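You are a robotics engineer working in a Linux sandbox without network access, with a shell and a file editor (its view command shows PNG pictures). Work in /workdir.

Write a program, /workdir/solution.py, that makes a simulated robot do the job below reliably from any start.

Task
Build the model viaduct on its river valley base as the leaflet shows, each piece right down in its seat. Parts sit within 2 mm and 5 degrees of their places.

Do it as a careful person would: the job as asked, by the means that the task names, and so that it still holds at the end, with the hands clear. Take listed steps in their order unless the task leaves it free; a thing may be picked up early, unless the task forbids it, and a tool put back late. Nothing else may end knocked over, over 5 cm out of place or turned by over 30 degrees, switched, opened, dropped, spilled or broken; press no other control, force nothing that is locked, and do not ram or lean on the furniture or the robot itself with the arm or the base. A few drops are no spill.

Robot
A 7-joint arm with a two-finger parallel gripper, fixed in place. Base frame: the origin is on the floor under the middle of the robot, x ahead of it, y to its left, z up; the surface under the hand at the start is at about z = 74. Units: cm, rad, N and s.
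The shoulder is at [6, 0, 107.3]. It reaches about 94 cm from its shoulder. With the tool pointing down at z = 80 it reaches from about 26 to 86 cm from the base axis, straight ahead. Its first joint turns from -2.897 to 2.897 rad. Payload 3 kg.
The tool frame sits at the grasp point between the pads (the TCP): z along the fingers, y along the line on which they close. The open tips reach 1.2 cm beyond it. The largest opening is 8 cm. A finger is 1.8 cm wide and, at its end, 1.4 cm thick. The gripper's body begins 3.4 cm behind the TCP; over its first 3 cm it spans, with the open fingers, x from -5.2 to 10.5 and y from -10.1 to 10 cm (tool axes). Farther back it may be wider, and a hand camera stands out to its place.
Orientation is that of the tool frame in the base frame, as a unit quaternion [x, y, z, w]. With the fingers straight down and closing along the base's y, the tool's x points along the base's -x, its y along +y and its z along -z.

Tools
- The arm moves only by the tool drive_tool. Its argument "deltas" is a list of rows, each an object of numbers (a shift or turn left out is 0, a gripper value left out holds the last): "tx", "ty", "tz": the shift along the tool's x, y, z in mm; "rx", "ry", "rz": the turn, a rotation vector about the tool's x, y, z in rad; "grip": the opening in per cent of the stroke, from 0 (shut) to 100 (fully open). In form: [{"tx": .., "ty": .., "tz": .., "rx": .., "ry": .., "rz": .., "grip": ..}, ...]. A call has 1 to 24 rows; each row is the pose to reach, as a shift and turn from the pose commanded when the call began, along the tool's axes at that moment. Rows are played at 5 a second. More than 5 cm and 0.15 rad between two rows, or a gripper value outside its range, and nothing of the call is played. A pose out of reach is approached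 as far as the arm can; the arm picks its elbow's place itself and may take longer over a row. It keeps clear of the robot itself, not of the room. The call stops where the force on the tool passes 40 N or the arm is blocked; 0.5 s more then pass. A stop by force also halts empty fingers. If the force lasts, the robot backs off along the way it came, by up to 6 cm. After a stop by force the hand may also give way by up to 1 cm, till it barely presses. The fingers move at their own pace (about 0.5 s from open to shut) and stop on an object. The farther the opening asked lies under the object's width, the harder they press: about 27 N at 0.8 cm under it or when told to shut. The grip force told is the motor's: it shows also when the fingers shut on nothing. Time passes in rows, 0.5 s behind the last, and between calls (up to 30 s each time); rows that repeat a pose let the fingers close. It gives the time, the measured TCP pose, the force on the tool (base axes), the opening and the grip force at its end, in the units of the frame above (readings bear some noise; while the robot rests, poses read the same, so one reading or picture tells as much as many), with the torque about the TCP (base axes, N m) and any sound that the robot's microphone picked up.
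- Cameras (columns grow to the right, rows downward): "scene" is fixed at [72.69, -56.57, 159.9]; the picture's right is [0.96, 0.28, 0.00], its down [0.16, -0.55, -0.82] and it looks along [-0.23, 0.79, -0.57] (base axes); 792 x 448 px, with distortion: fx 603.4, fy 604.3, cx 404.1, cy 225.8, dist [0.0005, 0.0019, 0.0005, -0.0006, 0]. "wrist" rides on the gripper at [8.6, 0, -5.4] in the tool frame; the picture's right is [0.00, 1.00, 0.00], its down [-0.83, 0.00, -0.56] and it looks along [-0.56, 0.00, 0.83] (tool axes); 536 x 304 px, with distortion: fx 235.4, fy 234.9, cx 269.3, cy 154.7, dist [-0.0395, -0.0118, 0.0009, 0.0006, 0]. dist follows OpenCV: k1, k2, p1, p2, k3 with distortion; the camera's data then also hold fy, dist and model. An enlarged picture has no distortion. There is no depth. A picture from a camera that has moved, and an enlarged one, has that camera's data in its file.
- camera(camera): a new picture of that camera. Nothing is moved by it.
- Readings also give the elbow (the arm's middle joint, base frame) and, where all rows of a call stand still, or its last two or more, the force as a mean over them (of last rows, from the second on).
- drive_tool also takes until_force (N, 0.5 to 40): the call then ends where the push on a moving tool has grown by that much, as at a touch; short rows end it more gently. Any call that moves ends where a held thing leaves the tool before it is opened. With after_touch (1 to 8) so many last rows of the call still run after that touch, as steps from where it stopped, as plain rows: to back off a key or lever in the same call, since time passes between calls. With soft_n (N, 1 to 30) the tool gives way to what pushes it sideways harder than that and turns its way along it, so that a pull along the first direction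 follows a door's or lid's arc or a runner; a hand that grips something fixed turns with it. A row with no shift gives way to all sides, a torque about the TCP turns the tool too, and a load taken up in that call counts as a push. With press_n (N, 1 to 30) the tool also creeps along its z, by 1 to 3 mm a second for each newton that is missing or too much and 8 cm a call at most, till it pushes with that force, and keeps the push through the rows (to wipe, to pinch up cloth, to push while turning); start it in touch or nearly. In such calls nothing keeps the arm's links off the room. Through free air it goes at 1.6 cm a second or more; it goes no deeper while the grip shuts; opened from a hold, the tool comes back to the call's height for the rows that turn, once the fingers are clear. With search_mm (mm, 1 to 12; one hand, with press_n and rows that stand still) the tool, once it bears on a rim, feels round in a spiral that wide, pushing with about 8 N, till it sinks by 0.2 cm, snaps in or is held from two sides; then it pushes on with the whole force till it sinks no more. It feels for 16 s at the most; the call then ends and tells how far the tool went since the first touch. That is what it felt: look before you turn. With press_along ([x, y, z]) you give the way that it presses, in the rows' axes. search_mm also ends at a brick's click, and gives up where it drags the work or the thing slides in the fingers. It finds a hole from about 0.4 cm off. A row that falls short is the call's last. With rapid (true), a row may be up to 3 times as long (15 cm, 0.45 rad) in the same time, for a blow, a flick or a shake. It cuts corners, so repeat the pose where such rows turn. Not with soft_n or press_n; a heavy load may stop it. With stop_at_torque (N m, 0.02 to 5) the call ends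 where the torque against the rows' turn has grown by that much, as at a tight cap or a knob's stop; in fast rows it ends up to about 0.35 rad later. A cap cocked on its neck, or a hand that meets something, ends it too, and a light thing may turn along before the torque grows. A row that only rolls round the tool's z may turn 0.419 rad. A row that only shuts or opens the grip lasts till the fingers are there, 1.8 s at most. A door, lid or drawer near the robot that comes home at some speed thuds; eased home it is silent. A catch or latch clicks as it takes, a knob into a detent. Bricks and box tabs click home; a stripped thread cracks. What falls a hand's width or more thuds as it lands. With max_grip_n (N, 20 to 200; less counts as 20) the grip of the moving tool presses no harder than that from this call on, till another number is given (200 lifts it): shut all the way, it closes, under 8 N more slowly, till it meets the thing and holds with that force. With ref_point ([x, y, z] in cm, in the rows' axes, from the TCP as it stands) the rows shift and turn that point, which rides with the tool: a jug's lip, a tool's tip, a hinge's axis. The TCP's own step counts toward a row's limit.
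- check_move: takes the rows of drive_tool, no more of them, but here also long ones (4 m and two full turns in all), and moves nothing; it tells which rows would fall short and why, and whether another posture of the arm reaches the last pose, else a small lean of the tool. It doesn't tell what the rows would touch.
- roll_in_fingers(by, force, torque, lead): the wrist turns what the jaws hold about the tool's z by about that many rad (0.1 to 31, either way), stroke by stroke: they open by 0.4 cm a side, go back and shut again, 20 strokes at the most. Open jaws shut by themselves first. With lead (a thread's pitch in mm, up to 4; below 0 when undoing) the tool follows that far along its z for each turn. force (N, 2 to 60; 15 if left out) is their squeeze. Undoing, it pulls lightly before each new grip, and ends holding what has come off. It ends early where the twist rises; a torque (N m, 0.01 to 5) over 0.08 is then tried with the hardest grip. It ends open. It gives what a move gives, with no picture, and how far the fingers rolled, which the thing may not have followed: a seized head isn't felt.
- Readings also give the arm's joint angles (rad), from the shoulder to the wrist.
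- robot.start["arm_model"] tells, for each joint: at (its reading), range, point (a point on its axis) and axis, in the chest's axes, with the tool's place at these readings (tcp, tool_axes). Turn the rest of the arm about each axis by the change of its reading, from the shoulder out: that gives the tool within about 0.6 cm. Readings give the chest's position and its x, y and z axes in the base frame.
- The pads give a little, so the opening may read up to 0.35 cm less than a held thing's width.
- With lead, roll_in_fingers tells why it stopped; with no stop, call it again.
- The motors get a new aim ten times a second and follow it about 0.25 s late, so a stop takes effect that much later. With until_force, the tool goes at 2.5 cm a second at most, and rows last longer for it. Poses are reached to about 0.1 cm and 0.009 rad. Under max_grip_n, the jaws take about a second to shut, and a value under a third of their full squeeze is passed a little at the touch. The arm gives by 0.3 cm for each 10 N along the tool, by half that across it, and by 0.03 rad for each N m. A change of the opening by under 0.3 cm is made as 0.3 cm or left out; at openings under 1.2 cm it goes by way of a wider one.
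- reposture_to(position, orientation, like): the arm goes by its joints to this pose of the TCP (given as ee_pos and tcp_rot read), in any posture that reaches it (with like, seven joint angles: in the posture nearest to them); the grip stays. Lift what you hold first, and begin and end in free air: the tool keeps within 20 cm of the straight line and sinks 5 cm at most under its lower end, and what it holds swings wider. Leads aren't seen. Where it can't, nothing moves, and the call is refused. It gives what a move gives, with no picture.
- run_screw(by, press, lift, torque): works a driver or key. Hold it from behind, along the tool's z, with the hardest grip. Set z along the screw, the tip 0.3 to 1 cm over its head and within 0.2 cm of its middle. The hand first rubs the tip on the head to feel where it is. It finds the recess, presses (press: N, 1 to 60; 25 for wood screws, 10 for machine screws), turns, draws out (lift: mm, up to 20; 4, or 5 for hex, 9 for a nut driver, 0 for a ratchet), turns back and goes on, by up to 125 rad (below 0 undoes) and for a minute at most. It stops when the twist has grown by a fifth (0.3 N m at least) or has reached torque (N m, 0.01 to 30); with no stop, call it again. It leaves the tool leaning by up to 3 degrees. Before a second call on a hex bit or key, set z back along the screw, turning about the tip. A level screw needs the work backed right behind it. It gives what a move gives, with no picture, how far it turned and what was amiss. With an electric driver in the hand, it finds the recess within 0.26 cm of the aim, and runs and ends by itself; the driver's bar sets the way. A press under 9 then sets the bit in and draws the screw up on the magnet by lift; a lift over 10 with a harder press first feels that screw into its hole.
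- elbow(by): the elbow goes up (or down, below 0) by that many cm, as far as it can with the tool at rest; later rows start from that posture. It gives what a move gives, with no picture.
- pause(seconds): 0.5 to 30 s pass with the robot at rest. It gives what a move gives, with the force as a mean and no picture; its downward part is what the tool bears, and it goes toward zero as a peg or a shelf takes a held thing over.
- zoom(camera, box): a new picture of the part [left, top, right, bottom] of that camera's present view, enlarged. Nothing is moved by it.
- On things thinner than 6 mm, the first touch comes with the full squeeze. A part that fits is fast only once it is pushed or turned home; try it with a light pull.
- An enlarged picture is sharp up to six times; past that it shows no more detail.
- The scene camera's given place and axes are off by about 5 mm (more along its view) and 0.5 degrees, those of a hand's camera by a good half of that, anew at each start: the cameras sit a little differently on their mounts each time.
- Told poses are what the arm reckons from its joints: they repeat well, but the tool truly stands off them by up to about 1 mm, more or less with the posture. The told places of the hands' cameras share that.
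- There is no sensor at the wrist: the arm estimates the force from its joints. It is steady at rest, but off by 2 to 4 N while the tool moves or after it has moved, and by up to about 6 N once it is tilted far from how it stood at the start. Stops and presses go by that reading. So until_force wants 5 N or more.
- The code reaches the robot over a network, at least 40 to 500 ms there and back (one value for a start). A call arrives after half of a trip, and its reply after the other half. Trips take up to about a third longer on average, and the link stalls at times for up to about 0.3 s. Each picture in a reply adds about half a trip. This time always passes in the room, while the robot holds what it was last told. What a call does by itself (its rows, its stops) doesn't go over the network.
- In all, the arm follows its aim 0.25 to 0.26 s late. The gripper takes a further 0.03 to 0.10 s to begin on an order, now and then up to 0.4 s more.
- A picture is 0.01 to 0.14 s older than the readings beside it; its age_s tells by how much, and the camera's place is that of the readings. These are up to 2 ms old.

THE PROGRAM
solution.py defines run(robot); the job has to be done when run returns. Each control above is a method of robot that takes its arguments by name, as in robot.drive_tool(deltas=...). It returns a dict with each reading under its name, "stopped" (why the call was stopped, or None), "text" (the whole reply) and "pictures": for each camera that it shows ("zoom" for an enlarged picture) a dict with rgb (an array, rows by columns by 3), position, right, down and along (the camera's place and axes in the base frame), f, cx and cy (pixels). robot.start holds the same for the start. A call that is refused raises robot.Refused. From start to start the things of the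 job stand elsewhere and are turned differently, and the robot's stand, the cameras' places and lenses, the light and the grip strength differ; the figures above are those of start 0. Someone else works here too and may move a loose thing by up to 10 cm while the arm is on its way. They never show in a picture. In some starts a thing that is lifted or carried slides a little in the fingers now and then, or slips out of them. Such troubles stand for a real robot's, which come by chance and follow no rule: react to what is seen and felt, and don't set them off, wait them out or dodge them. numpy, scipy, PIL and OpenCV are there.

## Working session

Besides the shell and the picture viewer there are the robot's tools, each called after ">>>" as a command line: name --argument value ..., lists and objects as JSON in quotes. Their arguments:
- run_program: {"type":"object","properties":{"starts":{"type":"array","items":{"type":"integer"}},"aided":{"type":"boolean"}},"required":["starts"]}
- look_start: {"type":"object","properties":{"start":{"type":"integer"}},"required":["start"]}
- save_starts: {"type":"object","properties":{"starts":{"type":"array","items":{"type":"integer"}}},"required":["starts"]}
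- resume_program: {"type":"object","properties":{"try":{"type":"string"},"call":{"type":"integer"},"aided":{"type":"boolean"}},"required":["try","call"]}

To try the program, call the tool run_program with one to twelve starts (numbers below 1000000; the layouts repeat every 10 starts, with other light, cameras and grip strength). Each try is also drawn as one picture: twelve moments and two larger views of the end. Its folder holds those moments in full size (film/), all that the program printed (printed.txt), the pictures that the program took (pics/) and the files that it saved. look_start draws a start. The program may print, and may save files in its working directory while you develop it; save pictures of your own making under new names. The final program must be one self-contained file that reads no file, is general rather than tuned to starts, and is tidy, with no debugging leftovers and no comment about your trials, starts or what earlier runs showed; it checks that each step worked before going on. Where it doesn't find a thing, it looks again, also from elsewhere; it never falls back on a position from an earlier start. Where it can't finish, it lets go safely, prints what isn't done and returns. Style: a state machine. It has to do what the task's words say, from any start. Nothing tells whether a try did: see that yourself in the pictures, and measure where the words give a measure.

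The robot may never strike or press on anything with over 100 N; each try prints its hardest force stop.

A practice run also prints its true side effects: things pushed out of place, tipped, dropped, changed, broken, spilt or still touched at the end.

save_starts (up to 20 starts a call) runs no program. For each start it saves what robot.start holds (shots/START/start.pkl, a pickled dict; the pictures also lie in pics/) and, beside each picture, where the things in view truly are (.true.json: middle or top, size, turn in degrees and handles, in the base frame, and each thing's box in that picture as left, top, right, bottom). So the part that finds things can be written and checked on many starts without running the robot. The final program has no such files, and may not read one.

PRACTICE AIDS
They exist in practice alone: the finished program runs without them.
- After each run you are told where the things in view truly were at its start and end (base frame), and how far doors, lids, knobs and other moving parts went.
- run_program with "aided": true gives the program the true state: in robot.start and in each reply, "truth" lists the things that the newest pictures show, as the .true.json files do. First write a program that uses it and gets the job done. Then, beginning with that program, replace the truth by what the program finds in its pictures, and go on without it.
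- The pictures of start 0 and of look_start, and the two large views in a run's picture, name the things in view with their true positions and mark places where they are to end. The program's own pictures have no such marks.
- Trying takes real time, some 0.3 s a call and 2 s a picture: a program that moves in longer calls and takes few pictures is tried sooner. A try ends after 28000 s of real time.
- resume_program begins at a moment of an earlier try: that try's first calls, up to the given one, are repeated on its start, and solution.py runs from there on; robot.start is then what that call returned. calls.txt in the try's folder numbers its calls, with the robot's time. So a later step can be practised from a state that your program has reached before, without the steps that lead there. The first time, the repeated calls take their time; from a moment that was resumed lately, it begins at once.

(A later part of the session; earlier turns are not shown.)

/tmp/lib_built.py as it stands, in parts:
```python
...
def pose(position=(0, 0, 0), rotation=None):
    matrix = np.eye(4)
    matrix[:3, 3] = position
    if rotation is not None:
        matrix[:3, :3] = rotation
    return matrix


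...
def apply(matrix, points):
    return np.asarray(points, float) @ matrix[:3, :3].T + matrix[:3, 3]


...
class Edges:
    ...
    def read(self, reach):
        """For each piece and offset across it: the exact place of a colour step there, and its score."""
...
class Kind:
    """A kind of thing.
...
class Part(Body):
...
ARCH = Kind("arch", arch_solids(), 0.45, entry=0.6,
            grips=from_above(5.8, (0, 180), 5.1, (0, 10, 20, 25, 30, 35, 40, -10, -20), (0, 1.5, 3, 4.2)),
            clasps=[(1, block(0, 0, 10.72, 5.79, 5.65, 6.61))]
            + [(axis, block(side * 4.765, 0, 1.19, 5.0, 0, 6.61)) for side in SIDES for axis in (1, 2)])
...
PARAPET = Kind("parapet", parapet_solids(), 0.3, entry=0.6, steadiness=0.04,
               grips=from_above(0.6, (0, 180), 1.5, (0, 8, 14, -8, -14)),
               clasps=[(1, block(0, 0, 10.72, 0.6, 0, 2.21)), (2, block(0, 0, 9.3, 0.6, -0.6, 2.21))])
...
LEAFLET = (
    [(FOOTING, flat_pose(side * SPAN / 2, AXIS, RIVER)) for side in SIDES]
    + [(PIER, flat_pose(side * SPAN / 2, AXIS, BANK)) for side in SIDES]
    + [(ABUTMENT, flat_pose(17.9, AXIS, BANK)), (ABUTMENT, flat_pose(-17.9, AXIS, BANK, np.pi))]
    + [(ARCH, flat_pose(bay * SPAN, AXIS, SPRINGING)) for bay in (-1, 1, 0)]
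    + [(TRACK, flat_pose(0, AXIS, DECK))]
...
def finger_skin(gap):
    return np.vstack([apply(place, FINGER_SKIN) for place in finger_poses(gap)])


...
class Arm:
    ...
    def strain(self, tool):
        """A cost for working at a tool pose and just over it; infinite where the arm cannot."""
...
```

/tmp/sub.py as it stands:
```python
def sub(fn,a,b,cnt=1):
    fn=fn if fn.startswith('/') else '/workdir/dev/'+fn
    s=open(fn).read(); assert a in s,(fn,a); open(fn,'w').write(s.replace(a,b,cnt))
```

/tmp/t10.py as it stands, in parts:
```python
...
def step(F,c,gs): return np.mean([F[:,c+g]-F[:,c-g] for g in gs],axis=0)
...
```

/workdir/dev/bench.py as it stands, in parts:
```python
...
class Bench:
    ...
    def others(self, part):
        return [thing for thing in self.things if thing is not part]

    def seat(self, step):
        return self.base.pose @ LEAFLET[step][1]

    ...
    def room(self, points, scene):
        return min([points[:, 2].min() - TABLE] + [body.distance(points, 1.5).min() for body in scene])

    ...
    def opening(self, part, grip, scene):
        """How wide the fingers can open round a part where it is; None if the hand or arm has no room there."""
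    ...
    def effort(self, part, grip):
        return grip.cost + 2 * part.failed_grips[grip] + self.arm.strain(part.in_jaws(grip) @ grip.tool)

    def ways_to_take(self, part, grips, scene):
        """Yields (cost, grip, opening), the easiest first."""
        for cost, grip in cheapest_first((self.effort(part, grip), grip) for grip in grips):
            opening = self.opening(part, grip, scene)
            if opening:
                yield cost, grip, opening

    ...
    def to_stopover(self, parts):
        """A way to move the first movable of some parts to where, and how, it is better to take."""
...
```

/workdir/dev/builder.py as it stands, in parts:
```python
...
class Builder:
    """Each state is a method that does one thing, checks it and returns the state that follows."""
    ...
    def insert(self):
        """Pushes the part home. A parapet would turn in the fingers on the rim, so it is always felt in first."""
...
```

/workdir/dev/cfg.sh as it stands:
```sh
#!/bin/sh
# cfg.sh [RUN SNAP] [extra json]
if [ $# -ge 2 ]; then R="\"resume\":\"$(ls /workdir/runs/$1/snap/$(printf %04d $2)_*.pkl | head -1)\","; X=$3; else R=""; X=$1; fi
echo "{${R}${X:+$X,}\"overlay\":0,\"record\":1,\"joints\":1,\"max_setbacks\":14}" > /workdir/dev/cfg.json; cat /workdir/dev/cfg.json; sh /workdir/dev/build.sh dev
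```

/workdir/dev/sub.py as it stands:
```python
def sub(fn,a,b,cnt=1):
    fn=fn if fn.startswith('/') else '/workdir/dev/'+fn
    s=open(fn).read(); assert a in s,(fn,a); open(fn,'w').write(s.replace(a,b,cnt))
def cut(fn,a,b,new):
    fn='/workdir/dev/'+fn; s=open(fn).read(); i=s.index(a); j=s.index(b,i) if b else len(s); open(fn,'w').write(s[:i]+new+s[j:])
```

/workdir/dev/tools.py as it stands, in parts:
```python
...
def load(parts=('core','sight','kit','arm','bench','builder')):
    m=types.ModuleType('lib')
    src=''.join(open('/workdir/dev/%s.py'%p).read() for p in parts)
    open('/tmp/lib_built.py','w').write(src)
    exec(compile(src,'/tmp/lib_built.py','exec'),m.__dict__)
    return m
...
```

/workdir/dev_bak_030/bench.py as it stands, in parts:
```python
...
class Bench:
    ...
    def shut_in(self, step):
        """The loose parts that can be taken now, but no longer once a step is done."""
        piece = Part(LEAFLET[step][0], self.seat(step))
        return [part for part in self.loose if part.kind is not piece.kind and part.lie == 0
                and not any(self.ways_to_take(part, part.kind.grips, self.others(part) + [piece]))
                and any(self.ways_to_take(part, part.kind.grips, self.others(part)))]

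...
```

>>> run_program --starts '[60,61,62,63,64,65,66,67,68,69]'

```text
start 60: the program ran to its end; ended at 788 s after 370 calls; force stops 0; side effects: none; picture: runs/038_start60/film.png
truly, at the start (base frame, cm): river valley base middle [45.3, 58.7, 76.2], turned -52.0 degrees; pier footing middle [53.0, 22.7, 76.1], turned -39.0 degrees; viaduct pier middle [61.0, 29.5, 77.6], turned -39.0 degrees; viaduct abutment middle [66.6, 37.8, 81.9], turned -39.0 degrees; pier footing middle [57.8, 18.8, 76.1], turned -39.0 degrees; viaduct pier middle [67.2, 24.5, 77.6], turned -39.0 degrees; viaduct abutment middle [73.8, 32.0, 81.9], turned -39.0 degrees; viaduct arch middle [4.5, 73.5, 77.9], turned -59.0 degrees; viaduct arch middle [13.5, 78.8, 77.9], turned -59.0 degrees; viaduct arch middle [22.4, 84.1, 77.9], turned -59.0 degrees; ballasted track middle [29.0, 43.1, 75.2], turned -45.0 degrees; brick parapet middle [22.8, 56.7, 76.0], turned -45.0 degrees; brick parapet middle [32.7, 46.8, 76.0], turned -45.0 degrees; brick parapet middle [42.6, 36.9, 76.0], turned -45.0 degrees; brick parapet middle [25.3, 59.3, 76.0], turned -45.0 degrees; brick parapet middle [35.2, 49.4, 76.0], turned -45.0 degrees
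truly, at the end (base frame, cm): river valley base middle [45.3, 58.7, 76.2], turned -52.0 degrees; pier footing middle [43.5, 64.2, 76.9], turned -52.0 degrees; viaduct pier middle [43.5, 64.2, 80.6], turned -51.0 degrees; viaduct abutment middle [36.1, 73.5, 84.9], turned 128.0 degrees; pier footing middle [50.2, 55.7, 76.9], turned -52.0 degrees; viaduct pier middle [50.2, 55.7, 80.6], turned -51.0 degrees; viaduct abutment middle [57.6, 46.3, 84.9], turned -52.0 degrees; viaduct arch middle [40.1, 68.4, 86.4], turned -52.0 degrees; viaduct arch middle [53.6, 51.5, 86.4], turned -52.0 degrees; viaduct arch middle [46.8, 60.0, 86.4], turned -51.0 degrees; ballasted track middle [46.8, 59.9, 90.3], turned -52.0 degrees; brick parapet middle [41.9, 69.8, 90.5], turned -52.0 degrees; brick parapet middle [48.6, 61.4, 90.5], turned -51.0 degrees; brick parapet middle [51.8, 50.0, 90.5], turned -51.0 degrees; brick parapet middle [55.4, 52.9, 90.5], turned -52.0 degrees; brick parapet middle [38.3, 67.0, 90.5], turned -52.0 degrees
The viaduct is built.
built 17 calls 370 clock 788 real 1230

start 61: the program ran to its end; ended at 661 s after 378 calls; force stops 0; side effects: none; picture: runs/038_start61/film.png
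truly, at the start (base frame, cm): river valley base middle [44.2, 58.6, 76.2], turned -50.0 degrees; pier footing middle [51.0, 24.0, 76.1], turned -44.0 degrees; viaduct pier middle [59.6, 30.0, 77.6], turned -44.0 degrees; viaduct abutment middle [66.0, 37.8, 81.9], turned -44.0 degrees; pier footing middle [55.5, 19.7, 76.1], turned -44.0 degrees; viaduct pier middle [65.4, 24.5, 77.6], turned -44.0 degrees; viaduct abutment middle [72.6, 31.4, 81.9], turned -44.0 degrees; viaduct arch middle [5.2, 72.2, 77.9], turned -54.0 degrees; viaduct arch middle [13.6, 78.4, 77.9], turned -54.0 degrees; viaduct arch middle [22.0, 84.6, 77.9], turned -54.0 degrees; ballasted track middle [29.5, 41.9, 75.2], turned -45.0 degrees; brick parapet middle [23.2, 55.5, 76.0], turned -45.0 degrees; brick parapet middle [33.1, 45.6, 76.0], turned -45.0 degrees; brick parapet middle [43.0, 35.7, 76.0], turned -45.0 degrees; brick parapet middle [25.8, 58.0, 76.0], turned -45.0 degrees; brick parapet middle [35.7, 48.1, 76.0], turned -45.0 degrees
truly, at the end (base frame, cm): river valley base middle [44.2, 58.6, 76.2], turned -50.0 degrees; pier footing middle [42.3, 64.0, 76.9], turned -50.0 degrees; viaduct pier middle [42.2, 64.0, 80.6], turned -50.0 degrees; viaduct abutment middle [34.7, 73.2, 84.9], turned 130.0 degrees; pier footing middle [49.2, 55.7, 76.9], turned -50.0 degrees; viaduct pier middle [49.1, 55.7, 80.6], turned -50.0 degrees; viaduct abutment middle [56.8, 46.6, 84.9], turned -50.0 degrees; viaduct arch middle [38.8, 68.2, 86.4], turned -50.0 degrees; viaduct arch middle [52.6, 51.6, 86.4], turned -50.0 degrees; viaduct arch middle [45.7, 59.9, 86.4], turned -50.0 degrees; ballasted track middle [45.8, 59.9, 90.3], turned -50.0 degrees; brick parapet middle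 [40.6, 69.6, 90.5], turned -50.0 degrees; brick parapet middle [47.4, 61.3, 90.5], turned -50.0 degrees; brick parapet middle [50.9, 50.1, 90.5], turned 130.0 degrees; brick parapet middle [54.4, 53.1, 90.5], turned -50.0 degrees; brick parapet middle [37.0, 66.7, 90.5], turned -50.0 degrees
The viaduct is built.
built 17 calls 378 clock 661 real 1169

start 62: the program ran to its end; ended at 518 s after 202 calls; force stops 0; side effects: none; picture: runs/038_start62/film.png
truly, at the start (base frame, cm): river valley base middle [44.6, 60.1, 76.2], turned -41.0 degrees; pier footing middle [50.1, 22.7, 76.1], turned -42.0 degrees; viaduct pier middle [58.5, 28.9, 77.6], turned -42.0 degrees; viaduct abutment middle [64.6, 36.9, 81.9], turned -42.0 degrees; pier footing middle [54.7, 18.5, 76.1], turned -42.0 degrees; viaduct pier middle [64.4, 23.5, 77.6], turned -42.0 degrees; viaduct abutment middle [71.4, 30.7, 81.9], turned -42.0 degrees; viaduct arch middle [6.4, 68.5, 77.9], turned -40.0 degrees; viaduct arch middle [13.1, 76.4, 77.9], turned -40.0 degrees; viaduct arch middle [19.9, 84.4, 77.9], turned -40.0 degrees; ballasted track middle [29.4, 42.0, 75.2], turned -39.0 degrees; brick parapet middle [21.7, 54.9, 76.0], turned -39.0 degrees; brick parapet middle [32.6, 46.1, 76.0], turned -39.0 degrees; brick parapet middle [43.5, 37.3, 76.0], turned -39.0 degrees; brick parapet middle [24.0, 57.7, 76.0], turned -39.0 degrees; brick parapet middle [34.9, 48.9, 76.0], turned -39.0 degrees
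truly, at the end (base frame, cm): river valley base middle [44.6, 60.1, 76.2], turned -41.0 degrees; pier footing middle [41.8, 65.1, 76.9], turned -41.0 degrees; viaduct pier middle [41.8, 65.2, 80.6], turned -41.0 degrees; viaduct abutment middle [32.8, 73.0, 84.9], turned 139.0 degrees; pier footing middle [49.9, 58.0, 76.9], turned -41.0 degrees; viaduct pier middle [49.9, 58.1, 80.6], turned -41.0 degrees; viaduct abutment middle [58.9, 50.3, 84.9], turned -41.0 degrees; viaduct arch middle [37.8, 68.7, 86.4], turned -41.0 degrees; viaduct arch middle [54.0, 54.6, 86.4], turned 139.0 degrees; viaduct arch middle [19.9, 84.4, 77.9], turned -40.0 degrees; ballasted track middle [29.4, 42.0, 75.2], turned -39.0 degrees; brick parapet middle [21.7, 54.9, 76.0], turned -39.0 degrees; brick parapet middle [32.6, 46.1, 76.0], turned -39.0 degrees; brick parapet middle [43.5, 37.3, 76.0], turned -39.0 degrees; brick parapet middle [24.0, 57.7, 76.0], turned -39.0 degrees; brick parapet middle [34.9, 48.9, 76.0], turned -39.0 degrees
Trouble: no arch can be taken.
Trouble: no arch can be taken.
Trouble: no arch can be taken.
Not done: 1 x arch, 1 x track, 6 x parapet, 1 x hut
built 8 calls 202 clock 518 real 921 0:the pier footing is not where it was; 8:no arch can be taken; 8:no arch can be taken; 8:no arch can be taken

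start 63: the program ran to its end; ended at 588 s after 372 calls; force stops 0; side effects: none; picture: runs/038_start63/film.png
truly, at the start (base frame, cm): river valley base middle [44.4, 58.6, 76.2], turned -47.0 degrees; pier footing middle [52.0, 26.1, 76.1], turned -48.0 degrees; viaduct pier middle [61.0, 31.5, 77.6], turned -48.0 degrees; viaduct abutment middle [67.9, 38.7, 81.9], turned -48.0 degrees; pier footing middle [56.1, 21.5, 76.1], turned -48.0 degrees; viaduct pier middle [66.3, 25.5, 77.6], turned -48.0 degrees; viaduct abutment middle [74.1, 31.9, 81.9], turned -48.0 degrees; viaduct arch middle [4.7, 70.9, 77.9], turned -48.0 degrees; viaduct arch middle [12.4, 77.9, 77.9], turned -48.0 degrees; viaduct arch middle [20.1, 84.9, 77.9], turned -48.0 degrees; ballasted track middle [29.3, 43.7, 75.2], turned -46.0 degrees; brick parapet middle [23.4, 57.5, 76.0], turned -46.0 degrees; brick parapet middle [33.1, 47.3, 76.0], turned -46.0 degrees; brick parapet middle [42.8, 37.2, 76.0], turned -46.0 degrees; brick parapet middle [26.1, 59.9, 76.0], turned -46.0 degrees; brick parapet middle [35.7, 49.8, 76.0], turned -46.0 degrees
truly, at the end (base frame, cm): river valley base middle [44.4, 58.6, 76.2], turned -47.0 degrees; pier footing middle [42.2, 63.9, 76.9], turned -47.0 degrees; viaduct pier middle [42.2, 63.9, 80.6], turned -47.0 degrees; viaduct abutment middle [34.2, 72.7, 84.9], turned 132.0 degrees; pier footing middle [49.5, 56.0, 76.9], turned -47.0 degrees; viaduct pier middle [49.6, 56.0, 80.6], turned -47.0 degrees; viaduct abutment middle [57.7, 47.2, 84.9], turned -47.0 degrees; viaduct arch middle [38.6, 67.9, 86.4], turned -47.0 degrees; viaduct arch middle [53.3, 52.0, 86.4], turned -47.0 degrees; viaduct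 arch middle [45.9, 59.9, 86.4], turned -47.0 degrees; ballasted track middle [45.9, 59.9, 90.3], turned -47.0 degrees; brick parapet middle [40.3, 69.4, 90.5], turned -47.0 degrees; brick parapet middle [47.6, 61.5, 90.5], turned -47.0 degrees; brick parapet middle [51.6, 50.4, 90.5], turned -47.0 degrees; brick parapet middle [55.0, 53.5, 90.5], turned -47.0 degrees; brick parapet middle [36.9, 66.3, 90.5], turned -47.0 degrees
The viaduct is built.
built 17 calls 372 clock 588 real 1097

start 64: the program ran to its end; ended at 630 s after 380 calls; force stops 0; side effects: none; picture: runs/038_start64/film.png
truly, at the start (base frame, cm): river valley base middle [45.0, 59.3, 76.2], turned -50.0 degrees; pier footing middle [52.2, 21.7, 76.1], turned -36.0 degrees; viaduct pier middle [59.9, 28.9, 77.6], turned -36.0 degrees; viaduct abutment middle [65.2, 37.4, 81.9], turned -36.0 degrees; pier footing middle [57.3, 18.1, 76.1], turned -36.0 degrees; viaduct pier middle [66.4, 24.2, 77.6], turned -36.0 degrees; viaduct abutment middle [72.6, 32.0, 81.9], turned -36.0 degrees; viaduct arch middle [0.8, 75.9, 77.9], turned -63.0 degrees; viaduct arch middle [10.1, 80.6, 77.9], turned -63.0 degrees; viaduct arch middle [19.3, 85.4, 77.9], turned -63.0 degrees; ballasted track middle [28.1, 43.9, 75.2], turned -49.0 degrees; brick parapet middle [22.8, 57.8, 76.0], turned -49.0 degrees; brick parapet middle [32.0, 47.3, 76.0], turned -49.0 degrees; brick parapet middle [41.2, 36.7, 76.0], turned -49.0 degrees; brick parapet middle [25.5, 60.2, 76.0], turned -49.0 degrees; brick parapet middle [34.7, 49.6, 76.0], turned -49.0 degrees
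truly, at the end (base frame, cm): river valley base middle [45.0, 59.4, 76.2], turned -50.0 degrees; pier footing middle [43.1, 64.8, 76.9], turned -50.0 degrees; viaduct pier middle [43.1, 64.8, 80.6], turned -50.0 degrees; viaduct abutment middle [35.5, 73.9, 84.9], turned 130.0 degrees; pier footing middle [50.0, 56.5, 76.9], turned -50.0 degrees; viaduct pier middle [50.1, 56.5, 80.6], turned -50.0 degrees; viaduct abutment middle [57.7, 47.4, 84.9], turned -50.0 degrees; viaduct arch middle [39.7, 69.0, 86.4], turned -50.0 degrees; viaduct arch middle [53.6, 52.4, 86.4], turned -50.0 degrees; viaduct arch middle [46.6, 60.7, 86.4], turned -50.0 degrees; ballasted track middle [46.6, 60.7, 90.3], turned -50.0 degrees; brick parapet middle [41.4, 70.5, 90.5], turned -50.0 degrees; brick parapet middle [48.4, 62.1, 90.5], turned -50.0 degrees; brick parapet middle [51.8, 50.9, 90.5], turned -50.0 degrees; brick parapet middle [55.3, 53.8, 90.5], turned -50.0 degrees; brick parapet middle [37.9, 67.5, 90.5], turned -50.0 degrees
The viaduct is built.
built 17 calls 380 clock 630 real 1136

start 65: the program ran to its end; ended at 428 s after 190 calls; force stops 0; side effects: none; picture: runs/038_start65/film.png
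truly, at the start (base frame, cm): river valley base middle [45.1, 57.9, 76.2], turned -40.0 degrees; pier footing middle [51.9, 25.2, 76.1], turned -46.0 degrees; viaduct pier middle [60.7, 31.0, 77.6], turned -46.0 degrees; viaduct abutment middle [67.3, 38.5, 81.9], turned -46.0 degrees; pier footing middle [56.2, 20.8, 76.1], turned -46.0 degrees; viaduct pier middle [66.2, 25.3, 77.6], turned -46.0 degrees; viaduct abutment middle [73.7, 32.0, 81.9], turned -46.0 degrees; viaduct arch middle [7.0, 73.6, 77.9], turned -54.0 degrees; viaduct arch middle [15.3, 79.7, 77.9], turned -54.0 degrees; viaduct arch middle [23.7, 85.9, 77.9], turned -54.0 degrees; ballasted track middle [28.0, 43.3, 75.2], turned -46.0 degrees; brick parapet middle [21.9, 57.0, 76.0], turned -46.0 degrees; brick parapet middle [31.7, 47.0, 76.0], turned -46.0 degrees; brick parapet middle [41.5, 37.0, 76.0], turned -46.0 degrees; brick parapet middle [24.5, 59.5, 76.0], turned -46.0 degrees; brick parapet middle [34.3, 49.5, 76.0], turned -46.0 degrees
truly, at the end (base frame, cm): river valley base middle [45.1, 57.9, 76.2], turned -40.0 degrees; pier footing middle [42.2, 62.9, 76.9], turned -40.0 degrees; viaduct pier middle [42.2, 62.9, 80.6], turned -40.0 degrees; viaduct abutment middle [33.1, 70.5, 84.9], turned 140.0 degrees; pier footing middle [50.5, 56.0, 76.9], turned -40.0 degrees; viaduct pier middle [50.5, 56.0, 80.6], turned -40.0 degrees; viaduct abutment middle [59.7, 48.4, 84.9], turned -40.0 degrees; viaduct arch middle [38.1, 66.4, 86.4], turned -40.0 degrees; viaduct arch middle [54.7, 52.6, 86.4], turned 140.0 degrees; viaduct arch middle [23.7, 85.9, 77.9], turned -54.0 degrees; ballasted track middle [28.0, 43.3, 75.2], turned -46.0 degrees; brick parapet middle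 [21.9, 57.0, 76.0], turned -46.0 degrees; brick parapet middle [31.7, 47.0, 76.0], turned -46.0 degrees; brick parapet middle [41.5, 37.0, 76.0], turned -46.0 degrees; brick parapet middle [24.5, 59.5, 76.0], turned -46.0 degrees; brick parapet middle [34.3, 49.5, 76.0], turned -46.0 degrees
Trouble: no arch can be taken.
Trouble: no arch can be taken.
Trouble: no arch can be taken.
Not done: 1 x arch, 1 x track, 6 x parapet, 1 x hut
built 8 calls 190 clock 428 real 830 8:no arch can be taken; 8:no arch can be taken; 8:no arch can be taken

start 66: the program ran to its end; ended at 424 s after 189 calls; force stops 0; side effects: none; picture: runs/038_start66/film.png
truly, at the start (base frame, cm): river valley base middle [44.6, 59.4, 76.2], turned -41.0 degrees; pier footing middle [49.9, 24.9, 76.1], turned -47.0 degrees; viaduct pier middle [58.8, 30.4, 77.6], turned -47.0 degrees; viaduct abutment middle [65.6, 37.8, 81.9], turned -47.0 degrees; pier footing middle [54.1, 20.3, 76.1], turned -47.0 degrees; viaduct pier middle [64.3, 24.5, 77.6], turned -47.0 degrees; viaduct abutment middle [71.9, 31.1, 81.9], turned -47.0 degrees; viaduct arch middle [6.7, 72.3, 77.9], turned -50.0 degrees; viaduct arch middle [14.6, 79.0, 77.9], turned -50.0 degrees; viaduct arch middle [22.6, 85.8, 77.9], turned -50.0 degrees; ballasted track middle [29.0, 43.1, 75.2], turned -45.0 degrees; brick parapet middle [22.8, 56.7, 76.0], turned -45.0 degrees; brick parapet middle [32.7, 46.8, 76.0], turned -45.0 degrees; brick parapet middle [42.6, 36.9, 76.0], turned -45.0 degrees; brick parapet middle [25.3, 59.3, 76.0], turned -45.0 degrees; brick parapet middle [35.2, 49.4, 76.0], turned -45.0 degrees
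truly, at the end (base frame, cm): river valley base middle [44.6, 59.5, 76.2], turned -41.0 degrees; pier footing middle [41.9, 64.5, 76.9], turned -41.0 degrees; viaduct pier middle [41.9, 64.5, 80.6], turned -41.0 degrees; viaduct abutment middle [33.0, 72.4, 84.9], turned 139.0 degrees; pier footing middle [50.0, 57.4, 76.9], turned -41.0 degrees; viaduct pier middle [50.0, 57.4, 80.6], turned -41.0 degrees; viaduct abutment middle [58.9, 49.5, 84.9], turned -41.0 degrees; viaduct arch middle [37.9, 68.1, 86.4], turned -42.0 degrees; viaduct arch middle [54.1, 53.8, 86.4], turned 138.0 degrees; viaduct arch middle [22.6, 85.8, 77.9], turned -50.0 degrees; ballasted track middle [29.0, 43.1, 75.2], turned -45.0 degrees; brick parapet middle [22.8, 56.7, 76.0], turned -45.0 degrees; brick parapet middle [32.7, 46.8, 76.0], turned -45.0 degrees; brick parapet middle [42.6, 36.9, 76.0], turned -45.0 degrees; brick parapet middle [25.3, 59.3, 76.0], turned -45.0 degrees; brick parapet middle [35.2, 49.4, 76.0], turned -45.0 degrees
Trouble: no arch can be taken.
Trouble: no arch can be taken.
Trouble: no arch can be taken.
Not done: 1 x arch, 1 x track, 6 x parapet, 1 x hut
built 8 calls 189 clock 423 real 830 8:no arch can be taken; 8:no arch can be taken; 8:no arch can be taken

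start 67: the program ran to its end; ended at 468 s after 213 calls; force stops 0; side effects: none; picture: runs/038_start67/film.png
truly, at the start (base frame, cm): river valley base middle [45.9, 58.3, 76.2], turned -40.0 degrees; pier footing middle [52.1, 25.2, 76.1], turned -45.0 degrees; viaduct pier middle [60.8, 31.1, 77.6], turned -45.0 degrees; viaduct abutment middle [67.3, 38.7, 81.9], turned -45.0 degrees; pier footing middle [56.5, 20.9, 76.1], turned -45.0 degrees; viaduct pier middle [66.5, 25.5, 77.6], turned -45.0 degrees; viaduct abutment middle [73.8, 32.2, 81.9], turned -45.0 degrees; viaduct arch middle [7.5, 69.0, 77.9], turned -47.0 degrees; viaduct arch middle [15.1, 76.1, 77.9], turned -47.0 degrees; viaduct arch middle [22.7, 83.2, 77.9], turned -47.0 degrees; ballasted track middle [29.9, 41.8, 75.2], turned -44.0 degrees; brick parapet middle [23.4, 55.2, 76.0], turned -44.0 degrees; brick parapet middle [33.5, 45.5, 76.0], turned -44.0 degrees; brick parapet middle [43.6, 35.8, 76.0], turned -44.0 degrees; brick parapet middle [25.9, 57.8, 76.0], turned -44.0 degrees; brick parapet middle [36.0, 48.1, 76.0], turned -44.0 degrees
truly, at the end (base frame, cm): river valley base middle [45.9, 58.3, 76.2], turned -40.0 degrees; pier footing middle [43.0, 63.3, 76.9], turned -40.0 degrees; viaduct pier middle [43.0, 63.4, 80.6], turned -40.0 degrees; viaduct abutment middle [33.9, 70.9, 84.9], turned 140.0 degrees; pier footing middle [51.3, 56.4, 76.9], turned -40.0 degrees; viaduct pier middle [51.3, 56.4, 80.6], turned -40.0 degrees; viaduct abutment middle [60.5, 48.8, 84.9], turned -40.0 degrees; viaduct arch middle [38.9, 66.8, 86.4], turned -40.0 degrees; viaduct arch middle [55.5, 53.0, 86.4], turned 141.0 degrees; viaduct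 arch middle [22.7, 83.2, 77.9], turned -47.0 degrees; ballasted track middle [29.9, 41.8, 75.2], turned -44.0 degrees; brick parapet middle [23.4, 55.2, 76.0], turned -44.0 degrees; brick parapet middle [33.5, 45.5, 76.0], turned -44.0 degrees; brick parapet middle [43.6, 35.8, 76.0], turned -44.0 degrees; brick parapet middle [25.9, 57.8, 76.0], turned -44.0 degrees; brick parapet middle [36.0, 48.1, 76.0], turned -44.0 degrees
Trouble: no arch can be taken.
Trouble: no arch can be taken.
Trouble: no arch can be taken.
Not done: 1 x arch, 1 x track, 6 x parapet, 1 x hut
built 8 calls 213 clock 468 real 891 4:the abutment slipped out; 8:no arch can be taken; 8:no arch can be taken; 8:no arch can be taken

start 68: the program ran to its end; ended at 537 s after 214 calls; force stops 0; side effects: none; picture: runs/038_start68/film.png
truly, at the start (base frame, cm): river valley base middle [44.8, 58.1, 76.2], turned -43.0 degrees; pier footing middle [51.8, 24.3, 76.1], turned -44.0 degrees; viaduct pier middle [60.3, 30.4, 77.6], turned -44.0 degrees; viaduct abutment middle [66.7, 38.1, 81.9], turned -44.0 degrees; pier footing middle [56.3, 20.0, 76.1], turned -44.0 degrees; viaduct pier middle [66.1, 24.8, 77.6], turned -44.0 degrees; viaduct abutment middle [73.3, 31.8, 81.9], turned -44.0 degrees; viaduct arch middle [4.8, 70.7, 77.9], turned -50.0 degrees; viaduct arch middle [12.8, 77.4, 77.9], turned -50.0 degrees; viaduct arch middle [20.8, 84.1, 77.9], turned -50.0 degrees; ballasted track middle [28.9, 44.8, 75.2], turned -45.0 degrees; brick parapet middle [22.6, 58.3, 76.0], turned -45.0 degrees; brick parapet middle [32.6, 48.5, 76.0], turned -45.0 degrees; brick parapet middle [42.6, 38.6, 76.0], turned -45.0 degrees; brick parapet middle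 [25.1, 60.8, 76.0], turned -45.0 degrees; brick parapet middle [35.1, 51.0, 76.0], turned -45.0 degrees
truly, at the end (base frame, cm): river valley base middle [44.8, 58.1, 76.2], turned -43.0 degrees; pier footing middle [42.2, 63.2, 76.9], turned -43.0 degrees; viaduct pier middle [42.2, 63.2, 80.6], turned -43.0 degrees; viaduct abutment middle [33.5, 71.3, 84.9], turned 137.0 degrees; pier footing middle [50.2, 55.9, 76.9], turned -43.0 degrees; viaduct pier middle [50.2, 55.9, 80.6], turned -43.0 degrees; viaduct abutment middle [58.9, 47.8, 84.9], turned -43.0 degrees; viaduct arch middle [38.3, 66.9, 86.4], turned -43.0 degrees; viaduct arch middle [54.2, 52.3, 86.4], turned -43.0 degrees; viaduct arch middle [20.8, 84.1, 77.9], turned -50.0 degrees; ballasted track middle [28.9, 44.8, 75.2], turned -45.0 degrees; brick parapet middle [22.6, 58.3, 76.0], turned -45.0 degrees; brick parapet middle [32.6, 48.5, 76.0], turned -45.0 degrees; brick parapet middle [42.6, 38.6, 76.0], turned -45.0 degrees; brick parapet middle [25.1, 60.8, 76.0], turned -45.0 degrees; brick parapet middle [35.1, 51.0, 76.0], turned -45.0 degrees
Trouble: no arch can be taken.
Trouble: no arch can be taken.
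Trouble: no arch can be taken.
Not done: 1 x arch, 1 x track, 6 x parapet, 1 x hut
built 8 calls 214 clock 537 real 965 0:the pier footing is not where it was; 1:the pier footing could not be gripped; 8:no arch can be taken; 8:no arch can be taken; 8:no arch can be taken

start 69: the program ran to its end; ended at 495 s after 239 calls; force stops 0; side effects: none; picture: runs/038_start69/film.png
truly, at the start (base frame, cm): river valley base middle [42.9, 57.8, 76.2], turned -44.0 degrees; pier footing middle [52.4, 25.2, 76.1], turned -43.0 degrees; viaduct pier middle [60.8, 31.4, 77.6], turned -43.0 degrees; viaduct abutment middle [67.0, 39.3, 81.9], turned -43.0 degrees; pier footing middle [56.9, 21.0, 76.1], turned -43.0 degrees; viaduct pier middle [66.7, 26.0, 77.6], turned -43.0 degrees; viaduct abutment middle [73.8, 33.1, 81.9], turned -43.0 degrees; viaduct arch middle [6.6, 71.8, 77.9], turned -53.0 degrees; viaduct arch middle [14.9, 78.1, 77.9], turned -53.0 degrees; viaduct arch middle [23.1, 84.4, 77.9], turned -53.0 degrees; ballasted track middle [29.0, 43.1, 75.2], turned -45.0 degrees; brick parapet middle [22.8, 56.7, 76.0], turned -45.0 degrees; brick parapet middle [32.7, 46.8, 76.0], turned -45.0 degrees; brick parapet middle [42.6, 36.9, 76.0], turned -45.0 degrees; brick parapet middle [25.3, 59.3, 76.0], turned -45.0 degrees; brick parapet middle [35.2, 49.4, 76.0], turned -45.0 degrees
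truly, at the end (base frame, cm): river valley base middle [42.9, 57.8, 76.2], turned -44.0 degrees; pier footing middle [40.4, 63.0, 76.9], turned -44.0 degrees; viaduct pier middle [40.4, 63.0, 80.6], turned -44.0 degrees; viaduct abutment middle [31.8, 71.3, 84.9], turned 136.0 degrees; pier footing middle [48.2, 55.5, 76.9], turned -44.0 degrees; viaduct pier middle [48.2, 55.5, 80.6], turned -44.0 degrees; viaduct abutment middle [56.7, 47.3, 84.9], turned -44.0 degrees; viaduct arch middle [36.5, 66.8, 86.4], turned -44.0 degrees; viaduct arch middle [52.1, 51.8, 86.4], turned -44.0 degrees; viaduct arch middle [23.1, 84.4, 77.9], turned -53.0 degrees; ballasted track middle [29.0, 43.1, 75.2], turned -45.0 degrees; brick parapet middle [22.8, 56.7, 76.0], turned -45.0 degrees; brick parapet middle [32.7, 46.8, 76.0], turned -45.0 degrees; brick parapet middle [42.6, 36.9, 76.0], turned -45.0 degrees; brick parapet middle [25.3, 59.3, 76.0], turned -45.0 degrees; brick parapet middle [35.2, 49.4, 76.0], turned -45.0 degrees
Trouble: no arch can be taken.
Trouble: no arch can be taken.
Trouble: no arch can be taken.
Not done: 1 x arch, 1 x track, 6 x parapet, 1 x hut
built 8 calls 239 clock 495 real 936 5:the abutment slipped out; 8:no arch can be taken; 8:no arch can be taken; 8:no arch can be taken
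```

```bash
cd /workdir; ls runs/038_start66/snap | tail -5; cat > dev/snap.py <<'E'
"""load a snapshot offline"""
import sys,io,zlib,pickle,glob,types
sys.path.insert(0,'/workdir/dev')
import tools,numpy as np
L=tools.load(); sys.modules['lib']=L
def snap(run,call):
    G=L.__dict__; statics={}
    for k in [v for v in G.values() if isinstance(v,L.Kind)]+list(L.TRAYS):
        statics['k'+k.name]=k; statics['s'+k.name]=k.shape
        for i,g in enumerate(k.grips): statics['g%s%d'%(k.name,i)]=g
    statics.update(top=L.TOP,finger=L.FINGER,palm=L.PALM,robot=None)
    for k,v in G.items():
        if isinstance(v,type) and v.__module__==L.Kind.__module__: statics['c'+k]=v
    class U(pickle.Unpickler):
        def persistent_load(s,k): return statics[k]
    path=glob.glob('/workdir/runs/%s/snap/%04d_*'%(run,call))[0]
    b=L.Builder.__new__(L.Builder); d,name=U(io.BytesIO(zlib.decompress(open(path,'rb').read()))).load(); b.__dict__.update(d)
    b.bench.__dict__.setdefault('pulled',False)
    [p.__dict__.setdefault(k,v) for p in b.bench.things for k,v in dict(stopovers=0,tries=0,failed_grips=L.Counter()).items()]
    return b
f=tools.f
E
diff <(sed -n '/def strain/,/def within/p' dev/arm.py) <(sed -n '/def strain/,/def within/p' dev_bak_030/arm.py); diff <(sed -n '/def opening/,/def neighbours/p' dev/bench.py) <(sed -n '/def opening/,/def neighbours/p' dev_bak_030/bench.py)
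```

```text
0139_select.pkl
0147_align.pkl
0158_select.pkl
0173_select.pkl
0187_select.pkl
9,10d8
<         if self.room(apply(tool, finger_skin(grip.width)), scene) < 0.05:
<             return None
19,21d16
<     def effort(self, part, grip):
<         return grip.cost + 2 * part.failed_grips[grip] + self.arm.strain(part.in_jaws(grip) @ grip.tool)
< 
24c19,20
<         for cost, grip in cheapest_first((self.effort(part, grip), grip) for grip in grips):
---
>         rated = [(grip.cost + self.arm.strain(part.in_jaws(grip) @ grip.tool), grip) for grip in grips]
>         for cost, grip in cheapest_first(rated):
```

```bash
cd /workdir; cat > /tmp/t.py <<'E'
import sys; sys.path.insert(0,'/workdir/dev')
from snap import *
b=snap('038_start66',158); B=b.bench
part=[p for p in B.loose if p.kind is L.ARCH][0]; print(f(part.pose[:3,3]),B.next_step)
scene=B.others(part); seat=B.seat(8)
for g in L.ARCH.grips:
    e=B.effort(part,g)
    if e<np.inf:
        row=[]
        for end in L.ARCH.ends:
            st=L.Part(L.ARCH,seat@end); tool=st.pose@g.tool
            row.append('%.1f %s room %.2f'%(B.arm.strain(tool),B.opening(st,g,scene),B.room(L.apply(tool,L.finger_skin(g.width)),scene)))
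        print(f(g.tool[:3,3]),'%.0f'%np.degrees(np.arccos(-g.tool[2,2])),'%.1f'%e,B.opening(part,g,scene),row)
print(B.to_stopover([part]))
E
python3 /tmp/t.py
```

```text
[22.53 85.71 74.58] 8
[-4.20 0.00 6.59] 30 8.3 None ['inf None room 0.11', '0.7 None room 0.11']
[-4.20 0.00 6.60] 35 7.9 None ['inf None room 0.07', '0.7 None room 0.07']
[-3.00 0.00 6.60] 40 7.8 None ['inf None room 0.68', '0.7 None room 0.68']
[-4.20 0.00 6.60] 40 7.7 None ['inf None room 0.07', '0.7 None room 0.07']
None
```

```bash
cd /workdir; diff dev/kit.py dev_bak_030/kit.py; diff dev/arm.py dev_bak_030/arm.py; diff dev/core.py dev_bak_030/core.py; grep -n "APPROACH.*arch" runs/030_start5[256789]/log.txt | cut -c1-170 | awk 'NR%1==0' | head -30
```

```text
130c130
<         self.kind, self.stopovers, self.tries, self.failed_grips = kind, 0, 0, Counter()
---
>         self.kind, self.stopovers = kind, 0
165c165
<                grips=from_above(3.2, (90, 270), 0.4, (0, 12, -12)) + from_above(1.35, (90, 270), 2.37, (0,), cost=4),
---
>                grips=from_above(3.2, (90, 270), 0.4, (0, 12, -12)),
193d192
< TRACK_TRAY = Kind("track tray", tray_solids(44, 13, HOLDERS), 1.2)
197c196
<     TRACK_TRAY: (TRACK, PARAPET),
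---
>     Kind("track tray", tray_solids(44, 13, HOLDERS), 1.2): (TRACK, PARAPET),
runs/030_start52/log.txt:230:APPROACH  [built 5, clock 208, real 387, call 101] arch step None at [19.93 84.39 74.57] lean 35 open [7.6 7.6]
runs/030_start52/log.txt:311:APPROACH  [built 6, clock 282, real 496, call 138] arch step 6 at [6.44 68.55 74.57] lean 0 open [7.6 7.6]
runs/030_start52/log.txt:347:APPROACH  [built 7, clock 314, real 546, call 156] arch step 7 at [13.18 76.47 74.57] lean 0 open [7.6 7.6]
runs/030_start52/log.txt:393:APPROACH  [built 8, clock 353, real 618, call 178] arch step 8 at [55.47 25.72 74.53] lean 0 open [7.6 7.6]
runs/030_start56/log.txt:280:APPROACH  [built 5, clock 291, real 458, call 121] arch step None at [22.59 85.79 74.55] lean 40 open [7.6 7.6]
runs/030_start56/log.txt:362:APPROACH  [built 6, clock 381, real 587, call 158] arch step 6 at [6.73 72.30 74.54] lean 0 open [7.6 7.6]
runs/030_start56/log.txt:399:APPROACH  [built 7, clock 418, real 643, call 176] arch step 7 at [60.33 30.18 74.54] lean 0 open [7.6 7.6]
runs/030_start56/log.txt:433:APPROACH  [built 7, clock 460, real 690, call 193] arch step 7 at [60.33 30.18 74.58] lean 0 open [7.6 7.6]
runs/030_start56/log.txt:480:APPROACH  [built 8, clock 510, real 768, call 216] arch step 8 at [14.65 79.01 74.55] lean 10 open [7.6 7.6]
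runs/030_start57/log.txt:231:APPROACH  [built 5, clock 182, real 357, call 100] arch step None at [22.78 83.13 74.60] lean 40 open [7.6 7.6]
runs/030_start57/log.txt:309:APPROACH  [built 6, clock 252, real 467, call 137] arch step 6 at [7.60 68.96 74.60] lean 0 open [7.6 7.6]
runs/030_start57/log.txt:345:APPROACH  [built 7, clock 280, real 518, call 155] arch step 7 at [15.18 76.05 74.60] lean 0 open [7.6 7.6]
runs/030_start57/log.txt:388:APPROACH  [built 8, clock 315, real 580, call 177] arch step 8 at [62.37 30.44 74.52] lean 0 open [7.6 7.6]
runs/030_start58/log.txt:271:APPROACH  [built 6, clock 240, real 438, call 122] arch step 6 at [4.76 70.68 74.59] lean 0 open [7.6 7.6]
runs/030_start58/log.txt:307:APPROACH  [built 7, clock 273, real 490, call 140] arch step 7 at [12.73 77.37 74.59] lean 0 open [7.6 7.6]
runs/030_start58/log.txt:344:APPROACH  [built 8, clock 307, real 542, call 158] arch step None at [20.68 84.03 74.58] lean 25 open [7.6 7.6]
runs/030_start58/log.txt:378:APPROACH  [built 8, clock 336, real 585, call 174] arch step 8 at [15.01 76.75 74.59] lean 0 open [7.6 7.6]
runs/030_start59/log.txt:242:APPROACH  [built 5, clock 179, real 354, call 104] arch step None at [23.18 84.33 74.59] lean 30 open [7.6 7.6]
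runs/030_start59/log.txt:357:APPROACH  [built 6, clock 266, real 489, call 156] arch step 6 at [6.67 71.73 74.58] lean 0 open [7.6 7.6]
runs/030_start59/log.txt:399:APPROACH  [built 7, clock 296, real 537, call 177] arch step 7 at [67.22 26.57 74.55] lean 0 open [7.6 7.6]
runs/030_start59/log.txt:546:APPROACH  [built 8, clock 428, real 734, call 240] arch step 8 at [14.91 78.04 74.58] lean 0 open [7.6 7.6]
```

```bash
cd /workdir; diff dev/bench.py dev_bak_030/bench.py | tail -70
```

```text
13,14c13
<     `gripped` is the part's pose in the tool's frame since it last moved in the fingers, `held` the latest measure.
<     `tow` is a tray and its load, if they are to be pulled aside before the part is lifted."""
---
>     `gripped` is the part's pose in the tool's frame since it last moved in the fingers, `held` the latest measure."""
19c18
<         self.origin, self.tow = part.pose, []
---
>         self.origin, self.tries = part.pose, 0
29d27
<         self.pulled = False
106,107d103
<         if self.room(apply(tool, finger_skin(grip.width)), scene) < 0.05:
<             return None
116,118d111
<     def effort(self, part, grip):
<         return grip.cost + 2 * part.failed_grips[grip] + self.arm.strain(part.in_jaws(grip) @ grip.tool)
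< 
121c114,115
<         for cost, grip in cheapest_first((self.effort(part, grip), grip) for grip in grips):
---
>         rated = [(grip.cost + self.arm.strain(part.in_jaws(grip) @ grip.tool), grip) for grip in grips]
>         for cost, grip in cheapest_first(rated):
134c128
<     def to_seat(self, parts, step, grips=None):
---
>     def to_seat(self, parts, step):
139,141c133,135
<         for part, end, grip in product(parts, kind.ends, grips or kind.grips):
<             cost = self.effort(part, grip) + self.arm.strain(self.seat(step) @ end @ grip.tool)
<             rated.append((cost, part, end, grip))
---
>         for part, end, grip in product(parts, kind.ends, kind.grips):
>             cost = sum(self.arm.strain(place @ grip.tool) for place in (part.in_jaws(grip), self.seat(step) @ end))
>             rated.append((cost + grip.cost, part, end, grip))
194,209c188,193
<     def tray_of(self, kind):
<         return next((tray for tray in self.trays if kind in TRAYS[tray.kind]), None)
< 
<     def towing(self, step):
<         """If the viaduct leaves the hand no room at some holder: a transfer that first pulls their tray back."""
<         tray = self.tray_of(PARAPET)
<         if self.pulled or not tray:
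<             return None
<         load = [part for part in self.loose if tray.distance(part.corners, 0.3).min() < 0.3]
<         standing = [part for part in load if part.kind is PARAPET and part.lie == 0]
<         if all(any(self.ways_to_take(part, PARAPET.grips, self.model)) for part in standing):
<             return None
<         transfer = self.to_seat([part for part in standing if np.linalg.norm(part.middle - tray.middle) < 7], step)
<         if transfer:
<             transfer.tow = [tray] + load
<         return transfer
---
>     def shut_in(self, step):
>         """The loose parts that can be taken now, but no longer once a step is done."""
>         piece = Part(LEAFLET[step][0], self.seat(step))
>         return [part for part in self.loose if part.kind is not piece.kind and part.lie == 0
>                 and not any(self.ways_to_take(part, part.kind.grips, self.others(part) + [piece]))
>                 and any(self.ways_to_take(part, part.kind.grips, self.others(part)))]
218c202
<         """The next transfer towards a step. Strays come first."""
---
>         """The next transfer towards a step. Strays, and parts that the step would shut in, come first."""
221c205
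<         return (self.to_seat(strays, step) or self.to_stopover(strays) or self.towing(step)
---
>         return (self.to_seat(strays, step) or self.to_stopover(strays + self.shut_in(step))
```

```bash
cd /workdir; python3 - <<'E'
import sys; sys.path.insert(0,'dev')
from sub import sub
sub('bench.py','''    def tray_of(self, kind):''','''    def shut_in(self, step):
        """The loose parts that can be taken now, but no longer once a step is done."""
        piece = Part(LEAFLET[step][0], self.seat(step))
        return [part for part in self.loose if part.kind not in (piece.kind, PARAPET) and part.lie == 0
                and not any(self.ways_to_take(part, part.kind.grips, self.others(part) + [piece]))
                and any(self.ways_to_take(part, part.kind.grips, self.others(part)))]

    def tray_of(self, kind):''')
sub('bench.py','''        """The next transfer towards a step. Strays come first."""''','''        """The next transfer towards a step. Strays, and parts that the step would shut in, come first."""''')
sub('bench.py','self.to_stopover(strays) or','self.to_stopover(strays + self.shut_in(step)) or')
E
sh dev/cfg.sh; python3 dev/q.py 038_start68 0 200 | grep -n -i -B3 -A25 "could not be gripped" | head -70
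```

```text
{"overlay":0,"record":1,"joints":1,"max_setbacks":14}
1942 ../solution.py
78-GRASP b1 
79-   #48 n=11 uf8 -> [56.37 19.98 76.66] yaw-133.6 lean0.1 F[-0.7 0.8 2.4] gap5.02/0 STOP row 11: the force on the tool changed by as muc
80-   #49 n=4  -> [56.36 19.93 80.88] yaw-133.5 lean0.4 F[0.2 0.9 -0.4] gap5.04/0  
81:!! SETBACK the pier footing could not be gripped
82-SELECT b1 
83-APPROACH b1 pier footing step 1 at [56.32 19.99 74.61] lean 12 open [5.0 4.4]
84-   #50 n=5  -> [56.27 20.01 81.03] yaw-134.0 lean12.0 F[0.8 0.0 0.8] gap5.04/0  
85-   L033 pier footing q=0.84 d=[-0.01 0.01 0.02] r=[0.0 -0.0 -0.0]
86-GRASP b1 
87-   #52 n=11 uf8 -> [56.31 19.99 76.48] yaw-134.0 lean11.8 F[-0.5 1.0 3.2] gap5.02/0  
88-   #53 n=2  -> [56.30 20.01 76.39] yaw-134.0 lean12.0 F[-0.8 0.3 2.2] gap3.17/22  
89-   L034 pier footing q=0.80 d=[0.01 -0.01 0.03] r=[-0.0 -0.0 -0.2]
90-CARRY b1 
91-   #55 n=3  -> [56.31 20.03 77.83] yaw-134.0 lean12.0 F[0.2 -0.4 0.2] gap3.17/22  
92-   #56 n=20  -> [50.23 55.90 81.31] yaw-132.9 lean11.7 F[0.2 0.4 0.9] gap3.17/22  
93-ALIGN b1 
94-   L035 base q=0.79 d=[0 0.06 -0.01] r=[-0.0 -0.0 -0.0]
95-   L036 pier footing q=0.74 d=[0 0 -0.01] r=[0.0 -0.1 0.0]
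96-   #59 n=9 uf9 -> [50.21 55.88 78.64] yaw-132.7 lean11.8 F[0.6 -0.3 0.8] gap3.17/22  
97-   L037 base q=0.72 d=[0.01 -0.02 -0.01] r=[0.0 0.0 -0.0]
98-   L038 pier footing q=0.77 d=[0 0 -0] r=[0.0 -0.0 0.0]
99-INSERT b1 
100-   #62 n=15 uf14.0 -> [50.18 55.91 77.20] yaw-132.7 lean11.8 F[-0.1 0.0 2.8] gap3.17/22 STOP row 15: the force on the tool changed by a
101-RELEASE b1 
102-   #63 n=2  -> [50.18 55.91 77.19] yaw-132.7 lean11.8 F[0.2 0.7 1.6] gap4.37/0  
103-   #64 n=5  -> [50.20 55.91 81.52] yaw-132.7 lean11.8 F[2.3 -0.3 -0.1] gap4.37/0  
104-VERIFY b1 
105-   L039 pier footing q=0.79 d=[-0.02 -0.01 0.02] r=[-0.0 -0.0 0.2]
106-   L040 base q=0.81 d=[0 0.01 0.01] r=[0.0 0.0 -0.0]
```

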